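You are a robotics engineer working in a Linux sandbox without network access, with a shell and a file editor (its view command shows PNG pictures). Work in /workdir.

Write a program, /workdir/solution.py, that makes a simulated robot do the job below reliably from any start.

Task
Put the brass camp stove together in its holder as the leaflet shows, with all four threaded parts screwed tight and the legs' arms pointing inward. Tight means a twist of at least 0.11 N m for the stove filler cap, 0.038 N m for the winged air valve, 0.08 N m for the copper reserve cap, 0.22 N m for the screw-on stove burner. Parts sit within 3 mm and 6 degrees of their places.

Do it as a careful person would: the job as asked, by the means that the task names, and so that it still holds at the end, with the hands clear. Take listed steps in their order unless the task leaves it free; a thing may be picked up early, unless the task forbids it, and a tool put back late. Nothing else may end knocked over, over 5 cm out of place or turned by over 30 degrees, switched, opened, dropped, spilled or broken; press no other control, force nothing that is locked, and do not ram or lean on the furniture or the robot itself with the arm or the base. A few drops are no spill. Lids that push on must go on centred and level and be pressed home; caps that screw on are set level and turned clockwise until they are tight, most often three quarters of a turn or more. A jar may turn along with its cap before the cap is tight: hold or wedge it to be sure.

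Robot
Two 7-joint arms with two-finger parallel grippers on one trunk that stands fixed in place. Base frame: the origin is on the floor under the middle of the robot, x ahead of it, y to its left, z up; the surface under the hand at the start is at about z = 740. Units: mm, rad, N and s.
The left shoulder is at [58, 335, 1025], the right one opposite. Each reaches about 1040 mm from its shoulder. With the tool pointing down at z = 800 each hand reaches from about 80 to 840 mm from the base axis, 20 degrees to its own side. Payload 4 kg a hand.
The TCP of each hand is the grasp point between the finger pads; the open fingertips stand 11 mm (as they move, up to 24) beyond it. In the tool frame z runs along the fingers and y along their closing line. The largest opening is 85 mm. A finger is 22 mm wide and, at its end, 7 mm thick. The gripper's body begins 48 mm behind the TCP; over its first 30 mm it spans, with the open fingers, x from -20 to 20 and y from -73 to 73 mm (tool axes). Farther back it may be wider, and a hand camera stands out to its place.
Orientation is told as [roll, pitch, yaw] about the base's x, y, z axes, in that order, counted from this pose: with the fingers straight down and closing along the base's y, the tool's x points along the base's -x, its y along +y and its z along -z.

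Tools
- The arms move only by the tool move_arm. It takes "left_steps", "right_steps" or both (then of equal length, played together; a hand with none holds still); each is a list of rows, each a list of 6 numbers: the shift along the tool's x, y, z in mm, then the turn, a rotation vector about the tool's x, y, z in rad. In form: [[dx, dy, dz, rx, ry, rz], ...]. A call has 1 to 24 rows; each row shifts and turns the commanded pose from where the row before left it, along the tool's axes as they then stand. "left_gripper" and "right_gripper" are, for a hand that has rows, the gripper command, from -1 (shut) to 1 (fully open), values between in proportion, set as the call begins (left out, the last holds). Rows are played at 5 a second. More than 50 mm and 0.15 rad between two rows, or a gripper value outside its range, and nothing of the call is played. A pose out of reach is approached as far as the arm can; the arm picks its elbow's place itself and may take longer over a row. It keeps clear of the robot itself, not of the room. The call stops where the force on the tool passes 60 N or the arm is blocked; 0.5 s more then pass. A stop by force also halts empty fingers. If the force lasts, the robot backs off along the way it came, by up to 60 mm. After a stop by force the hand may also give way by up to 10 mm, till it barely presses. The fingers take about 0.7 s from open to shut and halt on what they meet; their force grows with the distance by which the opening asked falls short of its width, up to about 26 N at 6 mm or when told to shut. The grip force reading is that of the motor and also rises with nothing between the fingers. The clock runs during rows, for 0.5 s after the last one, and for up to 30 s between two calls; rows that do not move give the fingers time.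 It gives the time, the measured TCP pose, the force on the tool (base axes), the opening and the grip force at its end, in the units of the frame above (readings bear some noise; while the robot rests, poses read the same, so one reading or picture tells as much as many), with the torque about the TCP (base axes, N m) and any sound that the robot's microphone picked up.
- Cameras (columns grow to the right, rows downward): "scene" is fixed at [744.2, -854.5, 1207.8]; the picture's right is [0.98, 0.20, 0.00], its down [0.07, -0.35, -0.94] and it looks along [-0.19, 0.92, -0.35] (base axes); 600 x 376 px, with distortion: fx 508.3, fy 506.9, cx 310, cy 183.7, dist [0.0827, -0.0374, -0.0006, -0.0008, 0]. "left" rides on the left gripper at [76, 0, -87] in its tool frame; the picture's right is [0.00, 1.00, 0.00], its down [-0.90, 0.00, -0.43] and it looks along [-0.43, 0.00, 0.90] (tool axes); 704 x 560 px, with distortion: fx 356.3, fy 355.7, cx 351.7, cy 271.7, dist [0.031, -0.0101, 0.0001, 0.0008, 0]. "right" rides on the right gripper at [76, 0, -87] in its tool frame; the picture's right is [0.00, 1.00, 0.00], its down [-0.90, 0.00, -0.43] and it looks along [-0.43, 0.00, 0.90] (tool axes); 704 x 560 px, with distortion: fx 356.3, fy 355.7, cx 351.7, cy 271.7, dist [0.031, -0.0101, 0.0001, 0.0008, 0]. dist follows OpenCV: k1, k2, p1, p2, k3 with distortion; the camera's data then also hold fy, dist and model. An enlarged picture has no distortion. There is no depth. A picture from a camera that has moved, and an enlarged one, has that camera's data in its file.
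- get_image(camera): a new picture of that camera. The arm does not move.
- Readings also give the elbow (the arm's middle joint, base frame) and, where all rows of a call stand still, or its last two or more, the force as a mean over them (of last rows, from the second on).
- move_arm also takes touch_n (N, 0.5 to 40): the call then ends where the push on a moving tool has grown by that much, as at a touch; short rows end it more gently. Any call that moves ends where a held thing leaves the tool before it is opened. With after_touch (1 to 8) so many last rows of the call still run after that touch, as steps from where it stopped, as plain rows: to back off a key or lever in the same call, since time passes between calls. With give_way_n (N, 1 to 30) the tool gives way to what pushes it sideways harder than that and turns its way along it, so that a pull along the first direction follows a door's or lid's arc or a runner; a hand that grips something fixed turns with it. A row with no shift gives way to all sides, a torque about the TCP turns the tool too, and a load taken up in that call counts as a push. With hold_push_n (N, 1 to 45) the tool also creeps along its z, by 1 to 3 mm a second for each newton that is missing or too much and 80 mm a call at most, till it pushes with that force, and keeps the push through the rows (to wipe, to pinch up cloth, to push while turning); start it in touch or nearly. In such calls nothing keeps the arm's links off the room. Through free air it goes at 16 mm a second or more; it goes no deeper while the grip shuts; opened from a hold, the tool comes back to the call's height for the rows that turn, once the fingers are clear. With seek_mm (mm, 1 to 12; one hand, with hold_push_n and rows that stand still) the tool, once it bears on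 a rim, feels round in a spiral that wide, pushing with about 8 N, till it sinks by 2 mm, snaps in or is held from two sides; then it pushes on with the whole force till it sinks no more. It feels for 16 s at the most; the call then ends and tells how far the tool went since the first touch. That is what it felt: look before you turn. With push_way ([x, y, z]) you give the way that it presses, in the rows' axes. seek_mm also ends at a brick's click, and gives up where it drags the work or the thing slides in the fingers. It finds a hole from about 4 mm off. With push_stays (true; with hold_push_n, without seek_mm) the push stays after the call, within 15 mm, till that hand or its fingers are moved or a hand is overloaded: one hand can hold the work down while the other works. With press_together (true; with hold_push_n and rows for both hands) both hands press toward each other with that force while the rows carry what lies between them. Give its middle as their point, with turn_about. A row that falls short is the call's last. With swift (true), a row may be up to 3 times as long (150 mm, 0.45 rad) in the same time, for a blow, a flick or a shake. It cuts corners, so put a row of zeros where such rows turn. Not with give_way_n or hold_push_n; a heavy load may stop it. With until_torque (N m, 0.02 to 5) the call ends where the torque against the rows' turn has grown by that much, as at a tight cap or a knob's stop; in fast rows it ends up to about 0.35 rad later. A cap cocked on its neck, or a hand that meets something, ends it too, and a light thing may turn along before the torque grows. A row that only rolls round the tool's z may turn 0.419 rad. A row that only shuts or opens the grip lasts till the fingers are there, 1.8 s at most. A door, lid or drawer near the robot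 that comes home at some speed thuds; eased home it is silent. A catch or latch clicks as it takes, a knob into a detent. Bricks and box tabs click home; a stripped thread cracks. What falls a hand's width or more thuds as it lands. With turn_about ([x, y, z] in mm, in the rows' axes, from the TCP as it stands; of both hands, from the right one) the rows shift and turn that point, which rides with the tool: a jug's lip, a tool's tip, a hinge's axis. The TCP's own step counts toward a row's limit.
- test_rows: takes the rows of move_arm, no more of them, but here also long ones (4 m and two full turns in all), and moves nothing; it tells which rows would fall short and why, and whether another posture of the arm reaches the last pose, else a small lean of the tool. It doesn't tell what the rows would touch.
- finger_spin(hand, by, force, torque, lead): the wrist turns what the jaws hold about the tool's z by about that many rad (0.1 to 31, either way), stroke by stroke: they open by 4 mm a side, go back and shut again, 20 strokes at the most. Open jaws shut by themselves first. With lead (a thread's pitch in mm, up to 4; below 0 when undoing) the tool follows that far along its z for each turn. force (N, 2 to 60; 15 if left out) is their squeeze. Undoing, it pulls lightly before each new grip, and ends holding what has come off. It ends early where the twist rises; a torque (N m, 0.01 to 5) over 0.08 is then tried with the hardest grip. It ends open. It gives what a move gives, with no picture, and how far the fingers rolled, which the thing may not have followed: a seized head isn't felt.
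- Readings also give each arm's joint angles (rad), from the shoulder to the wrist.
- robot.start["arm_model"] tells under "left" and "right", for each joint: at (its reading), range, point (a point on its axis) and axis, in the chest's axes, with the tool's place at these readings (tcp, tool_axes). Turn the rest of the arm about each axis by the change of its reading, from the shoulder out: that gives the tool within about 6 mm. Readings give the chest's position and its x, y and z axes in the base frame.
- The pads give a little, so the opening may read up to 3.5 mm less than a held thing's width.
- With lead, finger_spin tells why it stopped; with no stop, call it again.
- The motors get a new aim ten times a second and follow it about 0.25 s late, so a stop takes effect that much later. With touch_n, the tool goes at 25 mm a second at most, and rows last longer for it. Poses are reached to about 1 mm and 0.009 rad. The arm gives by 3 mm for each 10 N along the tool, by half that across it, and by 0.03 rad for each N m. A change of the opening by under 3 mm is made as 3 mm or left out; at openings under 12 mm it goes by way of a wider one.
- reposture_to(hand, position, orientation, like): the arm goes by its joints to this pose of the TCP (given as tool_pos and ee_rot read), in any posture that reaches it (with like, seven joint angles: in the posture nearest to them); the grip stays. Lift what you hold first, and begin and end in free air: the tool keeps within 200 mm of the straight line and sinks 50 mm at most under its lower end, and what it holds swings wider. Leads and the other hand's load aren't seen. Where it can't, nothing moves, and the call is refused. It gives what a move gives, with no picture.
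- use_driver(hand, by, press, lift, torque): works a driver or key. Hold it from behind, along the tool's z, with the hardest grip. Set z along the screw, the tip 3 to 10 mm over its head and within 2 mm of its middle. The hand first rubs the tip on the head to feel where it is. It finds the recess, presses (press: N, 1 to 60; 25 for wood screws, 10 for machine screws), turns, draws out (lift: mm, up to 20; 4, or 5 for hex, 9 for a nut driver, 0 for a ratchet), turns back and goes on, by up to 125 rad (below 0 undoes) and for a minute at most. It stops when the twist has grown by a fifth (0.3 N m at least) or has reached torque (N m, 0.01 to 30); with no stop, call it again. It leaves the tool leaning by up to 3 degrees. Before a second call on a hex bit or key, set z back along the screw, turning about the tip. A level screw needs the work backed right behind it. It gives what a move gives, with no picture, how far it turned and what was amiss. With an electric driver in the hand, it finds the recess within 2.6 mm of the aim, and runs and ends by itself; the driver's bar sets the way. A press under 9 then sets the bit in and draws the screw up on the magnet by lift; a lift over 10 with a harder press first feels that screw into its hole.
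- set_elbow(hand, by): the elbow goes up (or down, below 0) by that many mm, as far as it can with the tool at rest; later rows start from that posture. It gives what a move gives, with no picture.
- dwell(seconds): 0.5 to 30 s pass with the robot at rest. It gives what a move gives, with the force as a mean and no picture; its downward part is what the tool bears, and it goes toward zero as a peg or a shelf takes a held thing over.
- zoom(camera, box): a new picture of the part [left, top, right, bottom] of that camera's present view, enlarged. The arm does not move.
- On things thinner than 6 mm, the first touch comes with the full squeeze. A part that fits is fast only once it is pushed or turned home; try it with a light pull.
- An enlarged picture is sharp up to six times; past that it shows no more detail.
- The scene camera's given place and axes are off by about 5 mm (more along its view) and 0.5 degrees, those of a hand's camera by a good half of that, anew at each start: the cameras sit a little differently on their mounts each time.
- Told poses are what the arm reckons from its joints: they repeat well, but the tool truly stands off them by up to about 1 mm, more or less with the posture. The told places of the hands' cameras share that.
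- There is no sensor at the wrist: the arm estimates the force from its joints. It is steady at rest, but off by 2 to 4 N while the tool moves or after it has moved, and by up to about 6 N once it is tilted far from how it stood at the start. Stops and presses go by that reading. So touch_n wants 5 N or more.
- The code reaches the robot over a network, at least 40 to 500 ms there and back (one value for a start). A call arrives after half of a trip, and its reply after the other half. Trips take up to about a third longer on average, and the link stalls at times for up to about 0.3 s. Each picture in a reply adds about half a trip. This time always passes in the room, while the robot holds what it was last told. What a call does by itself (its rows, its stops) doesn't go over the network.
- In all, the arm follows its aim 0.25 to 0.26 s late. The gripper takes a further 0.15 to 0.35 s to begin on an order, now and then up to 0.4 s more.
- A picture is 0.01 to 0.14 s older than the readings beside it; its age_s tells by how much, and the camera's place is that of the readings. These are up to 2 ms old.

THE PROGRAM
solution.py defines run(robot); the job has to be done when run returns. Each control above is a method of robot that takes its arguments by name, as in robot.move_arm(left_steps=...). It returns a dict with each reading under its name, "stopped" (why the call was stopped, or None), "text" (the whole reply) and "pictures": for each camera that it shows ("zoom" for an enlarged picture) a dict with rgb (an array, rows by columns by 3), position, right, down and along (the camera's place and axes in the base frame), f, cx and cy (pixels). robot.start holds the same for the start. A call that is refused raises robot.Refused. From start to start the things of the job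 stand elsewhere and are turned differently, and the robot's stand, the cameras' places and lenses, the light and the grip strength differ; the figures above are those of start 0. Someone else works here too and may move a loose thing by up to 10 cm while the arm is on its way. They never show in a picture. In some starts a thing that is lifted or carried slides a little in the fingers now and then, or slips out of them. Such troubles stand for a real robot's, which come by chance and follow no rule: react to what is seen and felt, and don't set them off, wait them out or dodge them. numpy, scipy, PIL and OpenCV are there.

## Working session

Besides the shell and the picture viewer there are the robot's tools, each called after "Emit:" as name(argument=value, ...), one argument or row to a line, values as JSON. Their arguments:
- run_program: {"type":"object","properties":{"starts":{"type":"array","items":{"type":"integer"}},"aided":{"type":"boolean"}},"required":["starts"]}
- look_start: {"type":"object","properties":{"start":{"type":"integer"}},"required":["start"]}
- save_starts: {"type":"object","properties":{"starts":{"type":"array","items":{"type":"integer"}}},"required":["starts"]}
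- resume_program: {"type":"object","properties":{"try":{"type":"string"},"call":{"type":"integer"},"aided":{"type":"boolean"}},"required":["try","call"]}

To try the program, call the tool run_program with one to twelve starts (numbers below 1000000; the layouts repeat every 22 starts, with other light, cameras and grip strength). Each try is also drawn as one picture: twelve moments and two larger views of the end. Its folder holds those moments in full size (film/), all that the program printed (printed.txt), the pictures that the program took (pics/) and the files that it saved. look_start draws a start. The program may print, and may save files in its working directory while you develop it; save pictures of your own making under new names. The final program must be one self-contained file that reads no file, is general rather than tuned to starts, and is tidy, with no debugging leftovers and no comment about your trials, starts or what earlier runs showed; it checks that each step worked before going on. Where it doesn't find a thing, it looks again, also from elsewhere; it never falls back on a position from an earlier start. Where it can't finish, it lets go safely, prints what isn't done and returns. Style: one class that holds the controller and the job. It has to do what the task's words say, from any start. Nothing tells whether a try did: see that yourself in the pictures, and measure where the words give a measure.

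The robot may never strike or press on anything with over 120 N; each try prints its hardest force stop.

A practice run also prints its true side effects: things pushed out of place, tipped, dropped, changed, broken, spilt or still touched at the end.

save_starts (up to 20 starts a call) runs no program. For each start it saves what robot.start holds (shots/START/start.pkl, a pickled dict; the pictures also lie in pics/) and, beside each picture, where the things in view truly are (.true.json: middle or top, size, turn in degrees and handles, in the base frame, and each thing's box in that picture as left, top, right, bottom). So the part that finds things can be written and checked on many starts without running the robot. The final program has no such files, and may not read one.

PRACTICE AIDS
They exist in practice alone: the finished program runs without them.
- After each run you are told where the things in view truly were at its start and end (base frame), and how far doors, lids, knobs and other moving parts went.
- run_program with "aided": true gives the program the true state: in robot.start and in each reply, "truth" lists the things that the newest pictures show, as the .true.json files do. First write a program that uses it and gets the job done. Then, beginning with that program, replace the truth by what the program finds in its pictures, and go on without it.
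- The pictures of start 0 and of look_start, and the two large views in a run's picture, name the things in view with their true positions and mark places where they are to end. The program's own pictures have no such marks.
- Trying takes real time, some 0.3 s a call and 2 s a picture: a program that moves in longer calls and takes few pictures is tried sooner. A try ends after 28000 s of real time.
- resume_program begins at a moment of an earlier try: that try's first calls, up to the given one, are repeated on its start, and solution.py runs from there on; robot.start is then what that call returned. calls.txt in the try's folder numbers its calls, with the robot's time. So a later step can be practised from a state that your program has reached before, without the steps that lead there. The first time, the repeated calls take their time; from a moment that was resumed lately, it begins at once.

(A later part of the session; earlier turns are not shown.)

Emit:
run_program(
  starts=[15,16,17,18,19,11,7,25,26,28,35,36],
)

```text
start 15: the program ran to its end; ended at 1453 s after 880 calls; force stops 0; side effects: none; picture: runs/025_start15/film.png
truly, at the start (base frame, mm): spirit cup middle [514.0, -67.0, 746.0], turned 133.0 degrees; inner flame cap middle [643.0, -211.0, 749.0], turned -171.0 degrees; black outer flame cap middle [809.0, -144.0, 764.0], turned 53.0 degrees; stove windshield middle [393.0, 5.0, 782.0], turned -61.0 degrees; stove leg middle [382.0, 132.0, 820.0], turned -132.0 degrees; stove leg middle [419.0, 99.0, 820.0], turned -132.0 degrees; stove leg middle [456.0, 65.0, 820.0], turned -132.0 degrees; iron pot ring middle [545.0, 239.0, 768.0], turned -42.0 degrees; stove filler cap middle [855.0, -25.0, 763.0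], turned -153.0 degrees; winged air valve middle [698.0, 173.0, 746.0], turned -130.0 degrees; copper reserve cap middle [798.0, 35.0, 761.0], turned 104.0 degrees; screw-on stove burner middle [750.0, -243.0, 757.0], turned -165.0 degrees; stove frame board middle [485.0, 172.0, 756.0], turned -42.0 degrees; brass stove body middle [645.0, 57.0, 796.0], turned -45.0 degrees; stove leaflet middle [895.0, 258.0, 873.0], turned -46.0 degrees
truly, at the end (base frame, mm): spirit cup middle [636.0, 57.0, 833.0], turned 138.0 degrees; black outer flame cap middle [636.0, 55.0, 882.0], turned 68.0 degrees; stove windshield middle [637.0, 55.0, 850.0], turned -58.0 degrees; stove leg middle [675.0, 95.0, 851.0], turned 45.0 degrees; stove leg middle [582.0, 70.0, 851.0], turned 165.0 degrees; stove leg middle [650.0, 2.0, 851.0], turned -75.0 degrees; iron pot ring middle [636.0, 54.0, 914.0], turned -45.0 degrees; stove filler cap middle [604.0, 24.0, 828.0], turned -107.0 degrees; winged air valve middle [604.0, 24.0, 842.0], turned 90.0 degrees; screw-on stove burner middle [636.0, 56.0, 857.0], turned -162.0 degrees
Not done: leg.
calls 880 real 2230 sim 1453.0

start 16: the program ran to its end; ended at 1654 s after 919 calls; force stops 0; side effects: none; picture: runs/025_start16/film.png
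truly, at the start (base frame, mm): spirit cup middle [368.0, -14.0, 746.0], turned -116.0 degrees; inner flame cap middle [461.0, -61.0, 749.0], turned -123.0 degrees; black outer flame cap middle [655.0, -260.0, 757.0], turned -35.0 degrees; stove windshield middle [356.0, 186.0, 787.0], turned -47.0 degrees; stove leg middle [303.0, 150.0, 820.0], turned -137.0 degrees; stove leg middle [337.0, 114.0, 820.0], turned -137.0 degrees; stove leg middle [372.0, 77.0, 820.0], turned -137.0 degrees; iron pot ring middle [474.0, 243.0, 768.0], turned -47.0 degrees; stove filler cap middle [776.0, -187.0, 751.0], turned -38.0 degrees; winged air valve middle [692.0, 137.0, 746.0], turned -33.0 degrees; copper reserve cap middle [509.0, -17.0, 749.0], turned -21.0 degrees; screw-on stove burner middle [424.0, 9.0, 757.0], turned 166.0 degrees; brass stove body middle [575.0, 57.0, 796.0], turned -45.0 degrees; stove frame board middle [409.0, 181.0, 756.0], turned -47.0 degrees; stove burner board middle [702.0, -102.0, 751.0], turned -44.0 degrees
truly, at the end (base frame, mm): spirit cup middle [566.0, 56.0, 833.0], turned -177.0 degrees; inner flame cap middle [566.0, 57.0, 879.0], turned -93.0 degrees; black outer flame cap middle [566.0, 56.0, 882.0], turned 39.0 degrees; stove windshield middle [565.0, 57.0, 850.0], turned 163.0 degrees; stove leg middle [606.0, 96.0, 851.0], turned 44.0 degrees; stove leg middle [512.0, 71.0, 851.0], turned 163.0 degrees; stove leg middle [580.0, 3.0, 851.0], turned -76.0 degrees; iron pot ring middle [567.0, 58.0, 914.0], turned 15.0 degrees; stove filler cap middle [533.0, 25.0, 828.0], turned 6.0 degrees; winged air valve middle [533.0, 25.0, 842.0], turned -180.0 degrees; copper reserve cap middle [554.0, 100.0, 824.0], turned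 -26.0 degrees; screw-on stove burner middle [566.0, 57.0, 857.0], turned -156.0 degrees
Setback with the windshield: it is no longer where it was.
The stove is put together.
calls 919 real 2385 sim 1654.2

start 17: the program ran to its end; ended at 1357 s after 891 calls; force stops 0; side effects: none; picture: runs/025_start17/film.png
truly, at the start (base frame, mm): spirit cup middle [374.0, -33.0, 746.0], turned 174.0 degrees; inner flame cap middle [693.0, -90.0, 749.0], turned 135.0 degrees; black outer flame cap middle [660.0, 30.0, 752.0], turned 31.0 degrees; stove windshield middle [496.0, 179.0, 787.0], turned 172.0 degrees; stove leg middle [428.0, 234.0, 820.0], turned 176.0 degrees; stove leg middle [424.0, 184.0, 820.0], turned 176.0 degrees; stove leg middle [421.0, 134.0, 820.0], turned 176.0 degrees; iron pot ring middle [612.0, 171.0, 768.0], turned -94.0 degrees; stove filler cap middle [445.0, -63.0, 751.0], turned 117.0 degrees; winged air valve middle [359.0, -173.0, 758.0], turned 31.0 degrees; copper reserve cap middle [423.0, -253.0, 761.0], turned -70.0 degrees; screw-on stove burner middle [674.0, -300.0, 757.0], turned 54.0 degrees; brass stove body middle [547.0, -16.0, 796.0], turned -90.0 degrees; stove burner board middle [469.0, -239.0, 751.0], turned -90.0 degrees; stove frame board middle [522.0, 177.0, 756.0], turned -94.0 degrees; stove leaflet middle [853.0, -3.0, 873.0], turned -98.0 degrees
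truly, at the end (base frame, mm): spirit cup middle [540.0, -10.0, 833.0], turned 143.0 degrees; inner flame cap middle [540.0, -10.0, 879.0], turned 178.0 degrees; black outer flame cap middle [540.0, -11.0, 882.0], turned -15.0 degrees; stove windshield middle [540.0, -11.0, 850.0], turned 174.0 degrees; stove leg middle [596.0, -11.0, 851.0], turned 0.0 degrees; stove leg middle [512.0, 38.0, 851.0], turned 120.0 degrees; stove leg middle [511.0, -58.0, 851.0], turned -120.0 degrees; iron pot ring middle [540.0, -10.0, 914.0], turned -31.0 degrees; stove filler cap middle [495.0, -10.0, 828.0], turned 119.0 degrees; winged air valve middle [495.0, -10.0, 842.0], turned 15.0 degrees; copper reserve cap middle [562.0, 29.0, 824.0], turned -82.0 degrees; screw-on stove burner middle [540.0, -10.0, 857.0], turned -6.0 degrees; stove burner board middle [469.0, -239.0, 751.0], turned -90.0 degrees
The stove is put together.
calls 891 real 2048 sim 1357.0

start 18: the program ran to its end; ended at 1521 s after 969 calls; force stops 0; side effects: none; picture: runs/025_start18/film.png
truly, at the start (base frame, mm): spirit cup middle [423.0, 21.0, 746.0], turned -54.0 degrees; inner flame cap middle [699.0, -182.0, 749.0], turned -32.0 degrees; black outer flame cap middle [626.0, -211.0, 752.0], turned 33.0 degrees; stove windshield middle [371.0, 273.0, 787.0], turned 113.0 degrees; stove leg middle [315.0, 228.0, 820.0], turned -139.0 degrees; stove leg middle [348.0, 190.0, 820.0], turned -139.0 degrees; stove leg middle [381.0, 153.0, 820.0], turned -139.0 degrees; iron pot ring middle [491.0, 313.0, 768.0], turned -49.0 degrees; stove filler cap middle [457.0, -25.0, 751.0], turned 135.0 degrees; winged air valve middle [706.0, 218.0, 746.0], turned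 70.0 degrees; copper reserve cap middle [479.0, -76.0, 749.0], turned -38.0 degrees; screw-on stove burner middle [802.0, 40.0, 769.0], turned -103.0 degrees; brass stove body middle [575.0, 128.0, 796.0], turned -45.0 degrees; stove frame board middle [423.0, 255.0, 756.0], turned -49.0 degrees
truly, at the end (base frame, mm): spirit cup middle [566.0, 128.0, 833.0], turned 20.0 degrees; black outer flame cap middle [566.0, 127.0, 882.0], turned 32.0 degrees; stove windshield middle [566.0, 128.0, 850.0], turned 140.0 degrees; stove leg middle [606.0, 166.0, 851.0], turned 44.0 degrees; stove leg middle [512.0, 142.0, 851.0], turned 164.0 degrees; stove leg middle [580.0, 73.0, 851.0], turned -76.0 degrees; iron pot ring middle [566.0, 125.0, 914.0], turned -46.0 degrees; stove filler cap middle [534.0, 96.0, 828.0], turned 123.0 degrees; winged air valve middle [534.0, 96.0, 842.0], turned -167.0 degrees; screw-on stove burner middle [566.0, 127.0, 857.0], turned -133.0 degrees; stove frame board middle [422.0, 255.0, 756.0], turned -49.0 degrees
Not done: pot ring.
calls 969 real 2302 sim 1520.5

start 19: the program ran to its end; ended at 2238 s after 1085 calls; force stops 0; side effects: none; picture: runs/025_start19/film.png
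truly, at the start (base frame, mm): spirit cup middle [410.0, 160.0, 758.0], turned 57.0 degrees; inner flame cap middle [845.0, -94.0, 749.0], turned 81.0 degrees; black outer flame cap middle [588.0, -233.0, 752.0], turned -50.0 degrees; stove windshield middle [435.0, -30.0, 775.0], turned 47.0 degrees; stove leg middle [331.0, 150.0, 820.0], turned -133.0 degrees; stove leg middle [367.0, 116.0, 820.0], turned -133.0 degrees; stove leg middle [404.0, 82.0, 820.0], turned -133.0 degrees; iron pot ring middle [496.0, 253.0, 768.0], turned -43.0 degrees; stove filler cap middle [489.0, -151.0, 751.0], turned -176.0 degrees; winged air valve middle [553.0, -206.0, 746.0], turned -43.0 degrees; copper reserve cap middle [761.0, 28.0, 761.0], turned 40.0 degrees; screw-on stove burner middle [630.0, -106.0, 769.0], turned 100.0 degrees; brass stove body middle [575.0, 57.0, 796.0], turned -45.0 degrees; stove frame board middle [434.0, 187.0, 756.0], turned -43.0 degrees; stove leaflet middle [754.0, 318.0, 873.0], turned -42.0 degrees; stove burner board middle [681.0, -79.0, 751.0], turned -43.0 degrees
truly, at the end (base frame, mm): spirit cup middle [566.0, 55.0, 833.0], turned -3.0 degrees; black outer flame cap middle [567.0, 55.0, 882.0], turned -21.0 degrees; stove windshield middle [568.0, 55.0, 850.0], turned 81.0 degrees; stove leg middle [605.0, 95.0, 851.0], turned 45.0 degrees; stove leg middle [512.0, 70.0, 851.0], turned 163.0 degrees; stove leg middle [454.0, 88.0, 836.0], turned -109.0 degrees; iron pot ring middle [574.0, 291.0, 764.0], turned -49.0 degrees; stove filler cap middle [534.0, 24.0, 828.0], turned -174.0 degrees; winged air valve middle [534.0, 24.0, 842.0], turned -150.0 degrees; copper reserve cap middle [555.0, 99.0, 824.0], turned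 110.0 degrees; screw-on stove burner middle [566.0, 56.0, 857.0], turned -93.0 degrees; light switch rocker middle [802.0, 660.0, 1193.0], turned to 7.0 degrees (shut -7.0, open 7.0); stove frame board middle [444.0, 191.0, 766.0], turned -19.0 degrees; stove leaflet middle [763.0, 327.0, 873.0], turned -44.0 degrees; door lever middle [609.0, 907.0, 1021.0], turned to -0.0 degrees (shut 0.0, open 40.0)
truly, parts that move: light switch rocker turns from -7 (shut) to 7 (open) degrees: 7 at the start, 7 to 7 on the way, 7 at the end; door lever turns from 0 (shut) to 40 (open) degrees: -0 at the start, -0 to -0 on the way, -0 at the end
Setback with the air valve: there is no clear way.
Setback with the leg: it does not go onto its seat.
Stopped: the leg was not found.
Not done: leg, pot ring.
calls 1085 real 3130 sim 2237.4

start 11: the program ran to its end; ended at 1842 s after 1017 calls; force stops 0; side effects: none; picture: runs/025_start11/film.png
truly, at the start (base frame, mm): spirit cup middle [473.0, 99.0, 758.0], turned -132.0 degrees; inner flame cap middle [785.0, -292.0, 761.0], turned 41.0 degrees; black outer flame cap middle [711.0, -376.0, 752.0], turned -9.0 degrees; stove windshield middle [384.0, -47.0, 782.0], turned -143.0 degrees; stove leg middle [432.0, 25.0, 820.0], turned -130.0 degrees; stove leg middle [471.0, -7.0, 820.0], turned -130.0 degrees; stove leg middle [509.0, -39.0, 820.0], turned -130.0 degrees; iron pot ring middle [591.0, 138.0, 768.0], turned -40.0 degrees; stove filler cap middle [629.0, -286.0, 751.0], turned 42.0 degrees; winged air valve middle [562.0, -89.0, 746.0], turned 56.0 degrees; copper reserve cap middle [530.0, -141.0, 749.0], turned 61.0 degrees; screw-on stove burner middle [950.0, -184.0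, 757.0], turned 119.0 degrees; stove frame board middle [533.0, 69.0, 756.0], turned -40.0 degrees; brass stove body middle [681.0, -49.0, 796.0], turned -45.0 degrees
truly, at the end (base frame, mm): spirit cup middle [671.0, -49.0, 833.0], turned 138.0 degrees; inner flame cap middle [671.0, -50.0, 879.0], turned 71.0 degrees; black outer flame cap middle [671.0, -50.0, 882.0], turned -39.0 degrees; stove windshield middle [671.0, -50.0, 850.0], turned 145.0 degrees; stove leg middle [711.0, -10.0, 851.0], turned 45.0 degrees; stove leg middle [618.0, -35.0, 851.0], turned 165.0 degrees; stove leg middle [686.0, -104.0, 851.0], turned -75.0 degrees; iron pot ring middle [671.0, -50.0, 914.0], turned -165.0 degrees; stove filler cap middle [640.0, -81.0, 828.0], turned 47.0 degrees; winged air valve middle [640.0, -81.0, 842.0], turned -180.0 degrees; copper reserve cap middle [660.0, -6.0, 824.0], turned 48.0 degrees; screw-on stove burner middle [671.0, -49.0, 857.0], turned 8.0 degrees; door lever middle [715.0, 801.0, 1021.0], turned to -0.0 degrees (shut 0.0, open 40.0)
truly, parts that move: door lever turns from 0 (shut) to 40 (open) degrees: -0 at the start, -0 to -0 on the way, -0 at the end
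Setback with the air valve: the fingers did not close on it as they should.
Setback with the air valve: it is no longer where it was.
Not done: leg.
calls 1017 real 2636 sim 1841.5

start 7: the program ran to its end; ended at 1890 s after 1027 calls; force stops 0; side effects: none; picture: runs/025_start7/film.png
truly, at the start (base frame, mm): spirit cup middle [586.0, -17.0, 746.0], turned 163.0 degrees; inner flame cap middle [705.0, -168.0, 761.0], turned 90.0 degrees; black outer flame cap middle [979.0, -23.0, 752.0], turned -133.0 degrees; stove windshield middle [529.0, 168.0, 787.0], turned 54.0 degrees; stove leg middle [467.0, 127.0, 820.0], turned -132.0 degrees; stove leg middle [504.0, 93.0, 820.0], turned -132.0 degrees; stove leg middle [541.0, 60.0, 820.0], turned -132.0 degrees; iron pot ring middle [631.0, 232.0, 768.0], turned -42.0 degrees; stove filler cap middle [861.0, 103.0, 751.0], turned 158.0 degrees; winged air valve middle [698.0, -267.0, 746.0], turned -168.0 degrees; copper reserve cap middle [959.0, -143.0, 749.0], turned 11.0 degrees; screw-on stove burner middle [627.0, -130.0, 757.0], turned 56.0 degrees; stove frame board middle [571.0, 166.0, 756.0], turned -42.0 degrees; brass stove body middle [716.0, 57.0, 796.0], turned -45.0 degrees; stove burner board middle [826.0, -147.0, 751.0], turned -44.0 degrees
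truly, at the end (base frame, mm): spirit cup middle [707.0, 56.0, 833.0], turned 176.0 degrees; inner flame cap middle [707.0, 57.0, 879.0], turned 45.0 degrees; black outer flame cap middle [708.0, 57.0, 882.0], turned -157.0 degrees; stove windshield middle [708.0, 56.0, 850.0], turned 115.0 degrees; stove leg middle [747.0, 96.0, 851.0], turned 45.0 degrees; stove leg middle [653.0, 71.0, 851.0], turned 165.0 degrees; stove leg middle [721.0, 3.0, 851.0], turned -75.0 degrees; iron pot ring middle [708.0, 57.0, 914.0], turned 14.0 degrees; stove filler cap middle [675.0, 25.0, 828.0], turned 121.0 degrees; winged air valve middle [675.0, 25.0, 842.0], turned 106.0 degrees; copper reserve cap middle [696.0, 100.0, 824.0], turned 148.0 degrees; screw-on stove burner middle [707.0, 57.0, 857.0], turned -25.0 degrees
Setback with the air valve: there is no clear way.
Setback with the outer flame cap: it is no longer where it was.
The stove is put together.
calls 1027 real 2614 sim 1890.3

start 25: the program ran to its end; ended at 1861 s after 1088 calls; force stops 0; side effects: none; picture: runs/025_start25/film.png
truly, at the start (base frame, mm): spirit cup middle [641.0, 184.0, 746.0], turned -138.0 degrees; inner flame cap middle [613.0, -257.0, 749.0], turned -97.0 degrees; black outer flame cap middle [670.0, 119.0, 752.0], turned -27.0 degrees; stove windshield middle [455.0, -71.0, 775.0], turned 34.0 degrees; stove leg middle [286.0, 120.0, 820.0], turned -133.0 degrees; stove leg middle [322.0, 86.0, 820.0], turned -133.0 degrees; stove leg middle [359.0, 52.0, 820.0], turned -133.0 degrees; iron pot ring middle [451.0, 224.0, 768.0], turned -43.0 degrees; stove filler cap middle [454.0, 17.0, 751.0], turned -139.0 degrees; winged air valve middle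 [579.0, -105.0, 758.0], turned -39.0 degrees; copper reserve cap middle [396.0, -35.0, 749.0], turned 1.0 degrees; screw-on stove burner middle [709.0, 32.0, 768.0], turned -173.0 degrees; stove frame board middle [389.0, 158.0, 756.0], turned -43.0 degrees; brass stove body middle [575.0, 57.0, 796.0], turned -45.0 degrees; stove burner board middle [679.0, -99.0, 751.0], turned -45.0 degrees; stove leaflet middle [783.0, 274.0, 873.0], turned -39.0 degrees
truly, at the end (base frame, mm): spirit cup middle [566.0, 56.0, 833.0], turned -107.0 degrees; inner flame cap middle [566.0, 57.0, 879.0], turned -96.0 degrees; black outer flame cap middle [565.0, 57.0, 882.0], turned 167.0 degrees; stove windshield middle [566.0, 57.0, 850.0], turned 61.0 degrees; stove leg middle [605.0, 96.0, 851.0], turned 44.0 degrees; stove leg middle [512.0, 71.0, 851.0], turned 164.0 degrees; stove leg middle [580.0, 3.0, 851.0], turned -76.0 degrees; iron pot ring middle [566.0, 55.0, 914.0], turned -45.0 degrees; stove filler cap middle [533.0, 25.0, 828.0], turned -64.0 degrees; winged air valve middle [533.0, 25.0, 842.0], turned 165.0 degrees; copper reserve cap middle [554.0, 100.0, 824.0], turned 39.0 degrees; screw-on stove burner middle [566.0, 57.0, 857.0], turned 149.0 degrees; light switch rocker middle [802.0, 660.0, 1193.0], turned to 7.0 degrees (shut -7.0, open 7.0)
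truly, parts that move: light switch rocker turns from -7 (shut) to 7 (open) degrees: 7 at the start, 7 to 7 on the way, 7 at the end; door lever turns from 0 (shut) to 40 (open) degrees: -0 at the start, -0 to -0 on the way, -0 at the end
Setback with the filler cap: it is no longer where it was.
Setback with the burner: it slipped in the fingers.
Setback with the burner: it slipped in the fingers.
The stove is put together.
calls 1088 real 2630 sim 1860.8

start 26: the program ran to its end; ended at 1637 s after 1010 calls; force stops 0; side effects: none; picture: runs/025_start26/film.png
truly, at the start (base frame, mm): spirit cup middle [485.0, 147.0, 758.0], turned 116.0 degrees; inner flame cap middle [805.0, 61.0, 749.0], turned -164.0 degrees; black outer flame cap middle [751.0, 105.0, 752.0], turned 57.0 degrees; stove windshield middle [530.0, -126.0, 775.0], turned -38.0 degrees; stove leg middle [416.0, 116.0, 820.0], turned -137.0 degrees; stove leg middle [450.0, 80.0, 820.0], turned -137.0 degrees; stove leg middle [484.0, 43.0, 820.0], turned -137.0 degrees; iron pot ring middle [589.0, 207.0, 768.0], turned -47.0 degrees; stove filler cap middle [686.0, -269.0, 751.0], turned -49.0 degrees; winged air valve middle [596.0, -74.0, 746.0], turned 159.0 degrees; copper reserve cap middle [803.0, -17.0, 761.0], turned 8.0 degrees; screw-on stove burner middle [911.0, -171.0, 757.0], turned 46.0 degrees; stove frame board middle [523.0, 146.0, 756.0], turned -47.0 degrees; brass stove body middle [681.0, 22.0, 796.0], turned -45.0 degrees; stove burner board middle [785.0, -134.0, 751.0], turned -45.0 degrees; stove leaflet middle [873.0, 274.0, 873.0], turned -46.0 degrees
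truly, at the end (base frame, mm): spirit cup middle [672.0, 21.0, 833.0], turned -79.0 degrees; inner flame cap middle [672.0, 22.0, 879.0], turned -134.0 degrees; black outer flame cap middle [672.0, 22.0, 882.0], turned 43.0 degrees; stove windshield middle [672.0, 22.0, 850.0], turned -24.0 degrees; stove leg middle [711.0, 61.0, 851.0], turned 45.0 degrees; stove leg middle [618.0, 37.0, 851.0], turned 165.0 degrees; stove leg middle [686.0, -32.0, 851.0], turned -75.0 degrees; iron pot ring middle [672.0, 22.0, 914.0], turned -165.0 degrees; stove filler cap middle [640.0, -10.0, 828.0], turned -46.0 degrees; winged air valve middle [640.0, -10.0, 842.0], turned 15.0 degrees; screw-on stove burner middle [672.0, 22.0, 857.0], turned 121.0 degrees
Setback with the air valve: it slipped in the fingers.
The stove is put together.
calls 1010 real 2412 sim 1637.1

start 28: the program ran to its end; ended at 1577 s after 940 calls; force stops 0; side effects: none; picture: runs/025_start28/film.png
truly, at the start (base frame, mm): spirit cup middle [430.0, 1.0, 746.0], turned -60.0 degrees; inner flame cap middle [824.0, -114.0, 749.0], turned 0.0 degrees; black outer flame cap middle [778.0, -143.0, 764.0], turned 8.0 degrees; stove windshield middle [386.0, 209.0, 787.0], turned -44.0 degrees; stove leg middle [335.0, 170.0, 820.0], turned -134.0 degrees; stove leg middle [371.0, 136.0, 820.0], turned -134.0 degrees; stove leg middle [407.0, 101.0, 820.0], turned -134.0 degrees; iron pot ring middle [501.0, 271.0, 768.0], turned -44.0 degrees; stove filler cap middle [701.0, 151.0, 751.0], turned 125.0 degrees; winged air valve middle [561.0, -45.0, 746.0], turned 101.0 degrees; copper reserve cap middle [727.0, 29.0, 761.0], turned -30.0 degrees; screw-on stove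 burner middle [530.0, 30.0, 764.0], turned -153.0 degrees; stove frame board middle [439.0, 206.0, 756.0], turned -44.0 degrees; brass stove body middle [610.0, 93.0, 796.0], turned -45.0 degrees; stove burner board middle [737.0, -87.0, 751.0], turned -33.0 degrees; stove leaflet middle [824.0, 292.0, 873.0], turned -35.0 degrees
truly, at the end (base frame, mm): spirit cup middle [602.0, 92.0, 833.0], turned -47.0 degrees; inner flame cap middle [600.0, 92.0, 879.0], turned 14.0 degrees; black outer flame cap middle [601.0, 92.0, 882.0], turned 38.0 degrees; stove windshield middle [601.0, 91.0, 850.0], turned -19.0 degrees; stove leg middle [641.0, 131.0, 851.0], turned 44.0 degrees; stove leg middle [547.0, 107.0, 851.0], turned 164.0 degrees; stove leg middle [615.0, 38.0, 851.0], turned -76.0 degrees; iron pot ring middle [601.0, 91.0, 914.0], turned -46.0 degrees; stove filler cap middle [569.0, 60.0, 828.0], turned 24.0 degrees; winged air valve middle [569.0, 60.0, 842.0], turned 0.0 degrees; copper reserve cap middle [590.0, 135.0, 824.0], turned 8.0 degrees; screw-on stove burner middle [601.0, 92.0, 857.0], turned -157.0 degrees; stove frame board middle [439.0, 206.0, 756.0], turned -44.0 degrees
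The stove is put together.
calls 940 real 2307 sim 1576.7

start 35: the program ran to its end; ended at 2065 s after 1074 calls; force stops 0; side effects: none; picture: runs/025_start35/film.png
truly, at the start (base frame, mm): spirit cup middle [381.0, 134.0, 758.0], turned -177.0 degrees; inner flame cap middle [569.0, -248.0, 749.0], turned 11.0 degrees; black outer flame cap middle [568.0, -81.0, 758.0], turned -36.0 degrees; stove windshield middle [357.0, -50.0, 781.0], turned 24.0 degrees; stove leg middle [295.0, 109.0, 820.0], turned -132.0 degrees; stove leg middle [332.0, 75.0, 820.0], turned -132.0 degrees; stove leg middle [369.0, 42.0, 820.0], turned -132.0 degrees; iron pot ring middle [458.0, 215.0, 768.0], turned -42.0 degrees; stove filler cap middle [424.0, -91.0, 751.0], turned 103.0 degrees; winged air valve middle [509.0, -210.0, 746.0], turned -75.0 degrees; copper reserve cap middle [498.0, -144.0, 749.0], turned -118.0 degrees; screw-on stove burner middle [839.0, -105.0, 758.0], turned -177.0 degrees; stove frame board middle [398.0, 148.0, 756.0], turned -42.0 degrees; brass stove body middle [575.0, 57.0, 796.0], turned -45.0 degrees; stove burner board middle [678.0, -97.0, 751.0], turned -44.0 degrees; stove leaflet middle [752.0, 262.0, 873.0], turned -50.0 degrees
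truly, at the end (base frame, mm): spirit cup middle [566.0, 57.0, 833.0], turned 167.0 degrees; inner flame cap middle [565.0, 57.0, 879.0], turned 54.0 degrees; black outer flame cap middle [566.0, 57.0, 882.0], turned 123.0 degrees; stove windshield middle [566.0, 56.0, 850.0], turned -18.0 degrees; stove leg middle [605.0, 96.0, 851.0], turned 44.0 degrees; stove leg middle [512.0, 72.0, 851.0], turned 165.0 degrees; stove leg middle [580.0, 3.0, 851.0], turned -75.0 degrees; iron pot ring middle [566.0, 56.0, 914.0], turned -105.0 degrees; stove filler cap middle [534.0, 25.0, 828.0], turned 101.0 degrees; winged air valve middle [534.0, 25.0, 842.0], turned -151.0 degrees; copper reserve cap middle [554.0, 100.0, 824.0], turned -110.0 degrees; light switch rocker middle [802.0, 660.0, 1193.0], turned to 7.0 degrees (shut -7.0, open 7.0); door lever middle [609.0, 907.0, 1021.0], turned to -0.0 degrees (shut 0.0, open 40.0)
truly, parts that move: light switch rocker turns from -7 (shut) to 7 (open) degrees: 7 at the start, 7 to 7 on the way, 7 at the end; door lever turns from 0 (shut) to 40 (open) degrees: -0 at the start, -0 to -0 on the way, -0 at the end
Setback with the filler cap: it is no longer where it was.
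Not done: leg.
calls 1074 real 2916 sim 2064.7

start 36: the program ran to its end; ended at 1586 s after 997 calls; force stops 0; side effects: none; picture: runs/025_start36/film.png
truly, at the start (base frame, mm): spirit cup middle [439.0, -160.0, 746.0], turned -57.0 degrees; inner flame cap middle [629.0, 69.0, 749.0], turned 77.0 degrees; black outer flame cap middle [491.0, -80.0, 752.0], turned -82.0 degrees; stove windshield middle [407.0, 93.0, 787.0], turned -47.0 degrees; stove leg middle [354.0, 58.0, 820.0], turned -137.0 degrees; stove leg middle [388.0, 21.0, 820.0], turned -137.0 degrees; stove leg middle [422.0, -16.0, 820.0], turned -137.0 degrees; iron pot ring middle [526.0, 148.0, 768.0], turned -47.0 degrees; stove filler cap middle [841.0, -91.0, 751.0], turned -81.0 degrees; winged air valve middle [524.0, -149.0, 746.0], turned -23.0 degrees; copper reserve cap middle [690.0, -114.0, 751.0], turned -135.0 degrees; screw-on stove burner middle [579.0, -316.0, 757.0], turned 1.0 degrees; stove frame board middle [460.0, 87.0, 756.0], turned -47.0 degrees; brass stove body middle [610.0, -49.0, 796.0], turned -45.0 degrees; stove leaflet middle [834.0, 152.0, 873.0], turned -46.0 degrees; stove burner board middle [720.0, -213.0, 751.0], turned -44.0 degrees
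truly, at the end (base frame, mm): spirit cup middle [601.0, -50.0, 833.0], turned -30.0 degrees; inner flame cap middle [600.0, -50.0, 879.0], turned 105.0 degrees; black outer flame cap middle [600.0, -49.0, 882.0], turned -112.0 degrees; stove windshield middle [602.0, -51.0, 850.0], turned -63.0 degrees; stove leg middle [639.0, -10.0, 851.0], turned 45.0 degrees; stove leg middle [546.0, -35.0, 851.0], turned 165.0 degrees; stove leg middle [615.0, -103.0, 851.0], turned -75.0 degrees; iron pot ring middle [600.0, -49.0, 914.0], turned -165.0 degrees; stove filler cap middle [568.0, -81.0, 828.0], turned -15.0 degrees; winged air valve middle [568.0, -81.0, 842.0], turned 150.0 degrees; copper reserve cap middle [589.0, -6.0, 824.0], turned 26.0 degrees; screw-on stove burner middle [600.0, -50.0, 857.0], turned -36.0 degrees; door lever middle [644.0, 801.0, 1021.0], turned to -0.0 degrees (shut 0.0, open 40.0); light switch rocker middle [837.0, 554.0, 1193.0], turned to 7.0 degrees (shut -7.0, open 7.0)
truly, parts that move: light switch rocker turns from -7 (shut) to 7 (open) degrees: 7 at the start, 7 to 7 on the way, 7 at the end; door lever turns from 0 (shut) to 40 (open) degrees: -0 at the start, -0 to -0 on the way, -0 at the end
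Not done: leg.
calls 997 real 2406 sim 1586.3
```

```bash
cd /workdir; ls; wc -l src/*; ls runs | tail -20; cat /tmp/s1 | tail -40; ps aux | grep python | head
```

```text
__pycache__
build.sh
dev
pics
runs
shots
solution.py
src
start0
   12 src/00_head.py
  214 src/10_geometry.py
  123 src/20_things.py
  234 src/30_arm.py
  187 src/35_grasp.py
  463 src/40_vision.py
  624 src/50_job.py
 1857 total
024_start2
024_start3
024_start4
024_start5
024_start6
024_start7
024_start8
024_start9
025_start11
025_start15
025_start16
025_start17
025_start18
025_start19
025_start25
025_start26
025_start28
025_start35
025_start36
025_start7
2:1 filler  t 90 NOGRASP 23s
2:1 leg     t 90 NOGRASP 17s
2:1 leg     t  0 | r c22 w6 g6 0/0>S 0s FAIL no way loaded | l c37 w6 g6 5/5>S 1s n25 h311 
2:1 pot rin t  0 NOGRASP 45s
2:1 total 443s routes 41s rows 895
Traceback (most recent call last):
  File "/workdir/dev/sim.py", line 70, in <module>
    out,ok=do(job,p)
           ~~^^^^^^^
  File "/workdir/dev/sim.py", line 44, in do
    out+=look(job,p); t=time.time(); q=p; m=job.plan(p,job.obstacles(p),18+6*p.moves)
                                            ~~~~~~~~^^^^^^^^^^^^^^^^^^^^^^^^^^^^^^^^^
  File "/workdir/src/50_job.py", line 342, in plan
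    return move or plan_move(arms, kind, pose, [*aside, (seat, 400)], solids)
                   ~~~~~~~~~^^^^^^^^^^^^^^^^^^^^^^^^^^^^^^^^^^^^^^^^^^^^^^^^^
  File "/workdir/src/35_grasp.py", line 116, in plan_move
    best = choose_grasp(arm, kind, pose, goal, solids, min(most, best.cost) if best else most) or best
           ~~~~~~~~~~~~^^^^^^^^^^^^^^^^^^^^^^^^^^^^^^^^^^^^^^^^^^^^^^^^^^^^^^^^^^^^^^^^^^^^^^^
  File "/workdir/src/35_grasp.py", line 86, in choose_grasp
    each = hold.grips = hold.grips or grips(kind, hold)
                                      ~~~~~^^^^^^^^^^^^
  File "/workdir/src/35_grasp.py", line 30, in grips
    tilts, costs, family = np.transpose(rows)
    ^^^^^^^^^^^^^^^^^^^^
ValueError: not enough values to unpack (expected 3, got 0)
agent     6937  0.0  0.0   4320  2660 ?        S    10:51   0:00 grep python
```

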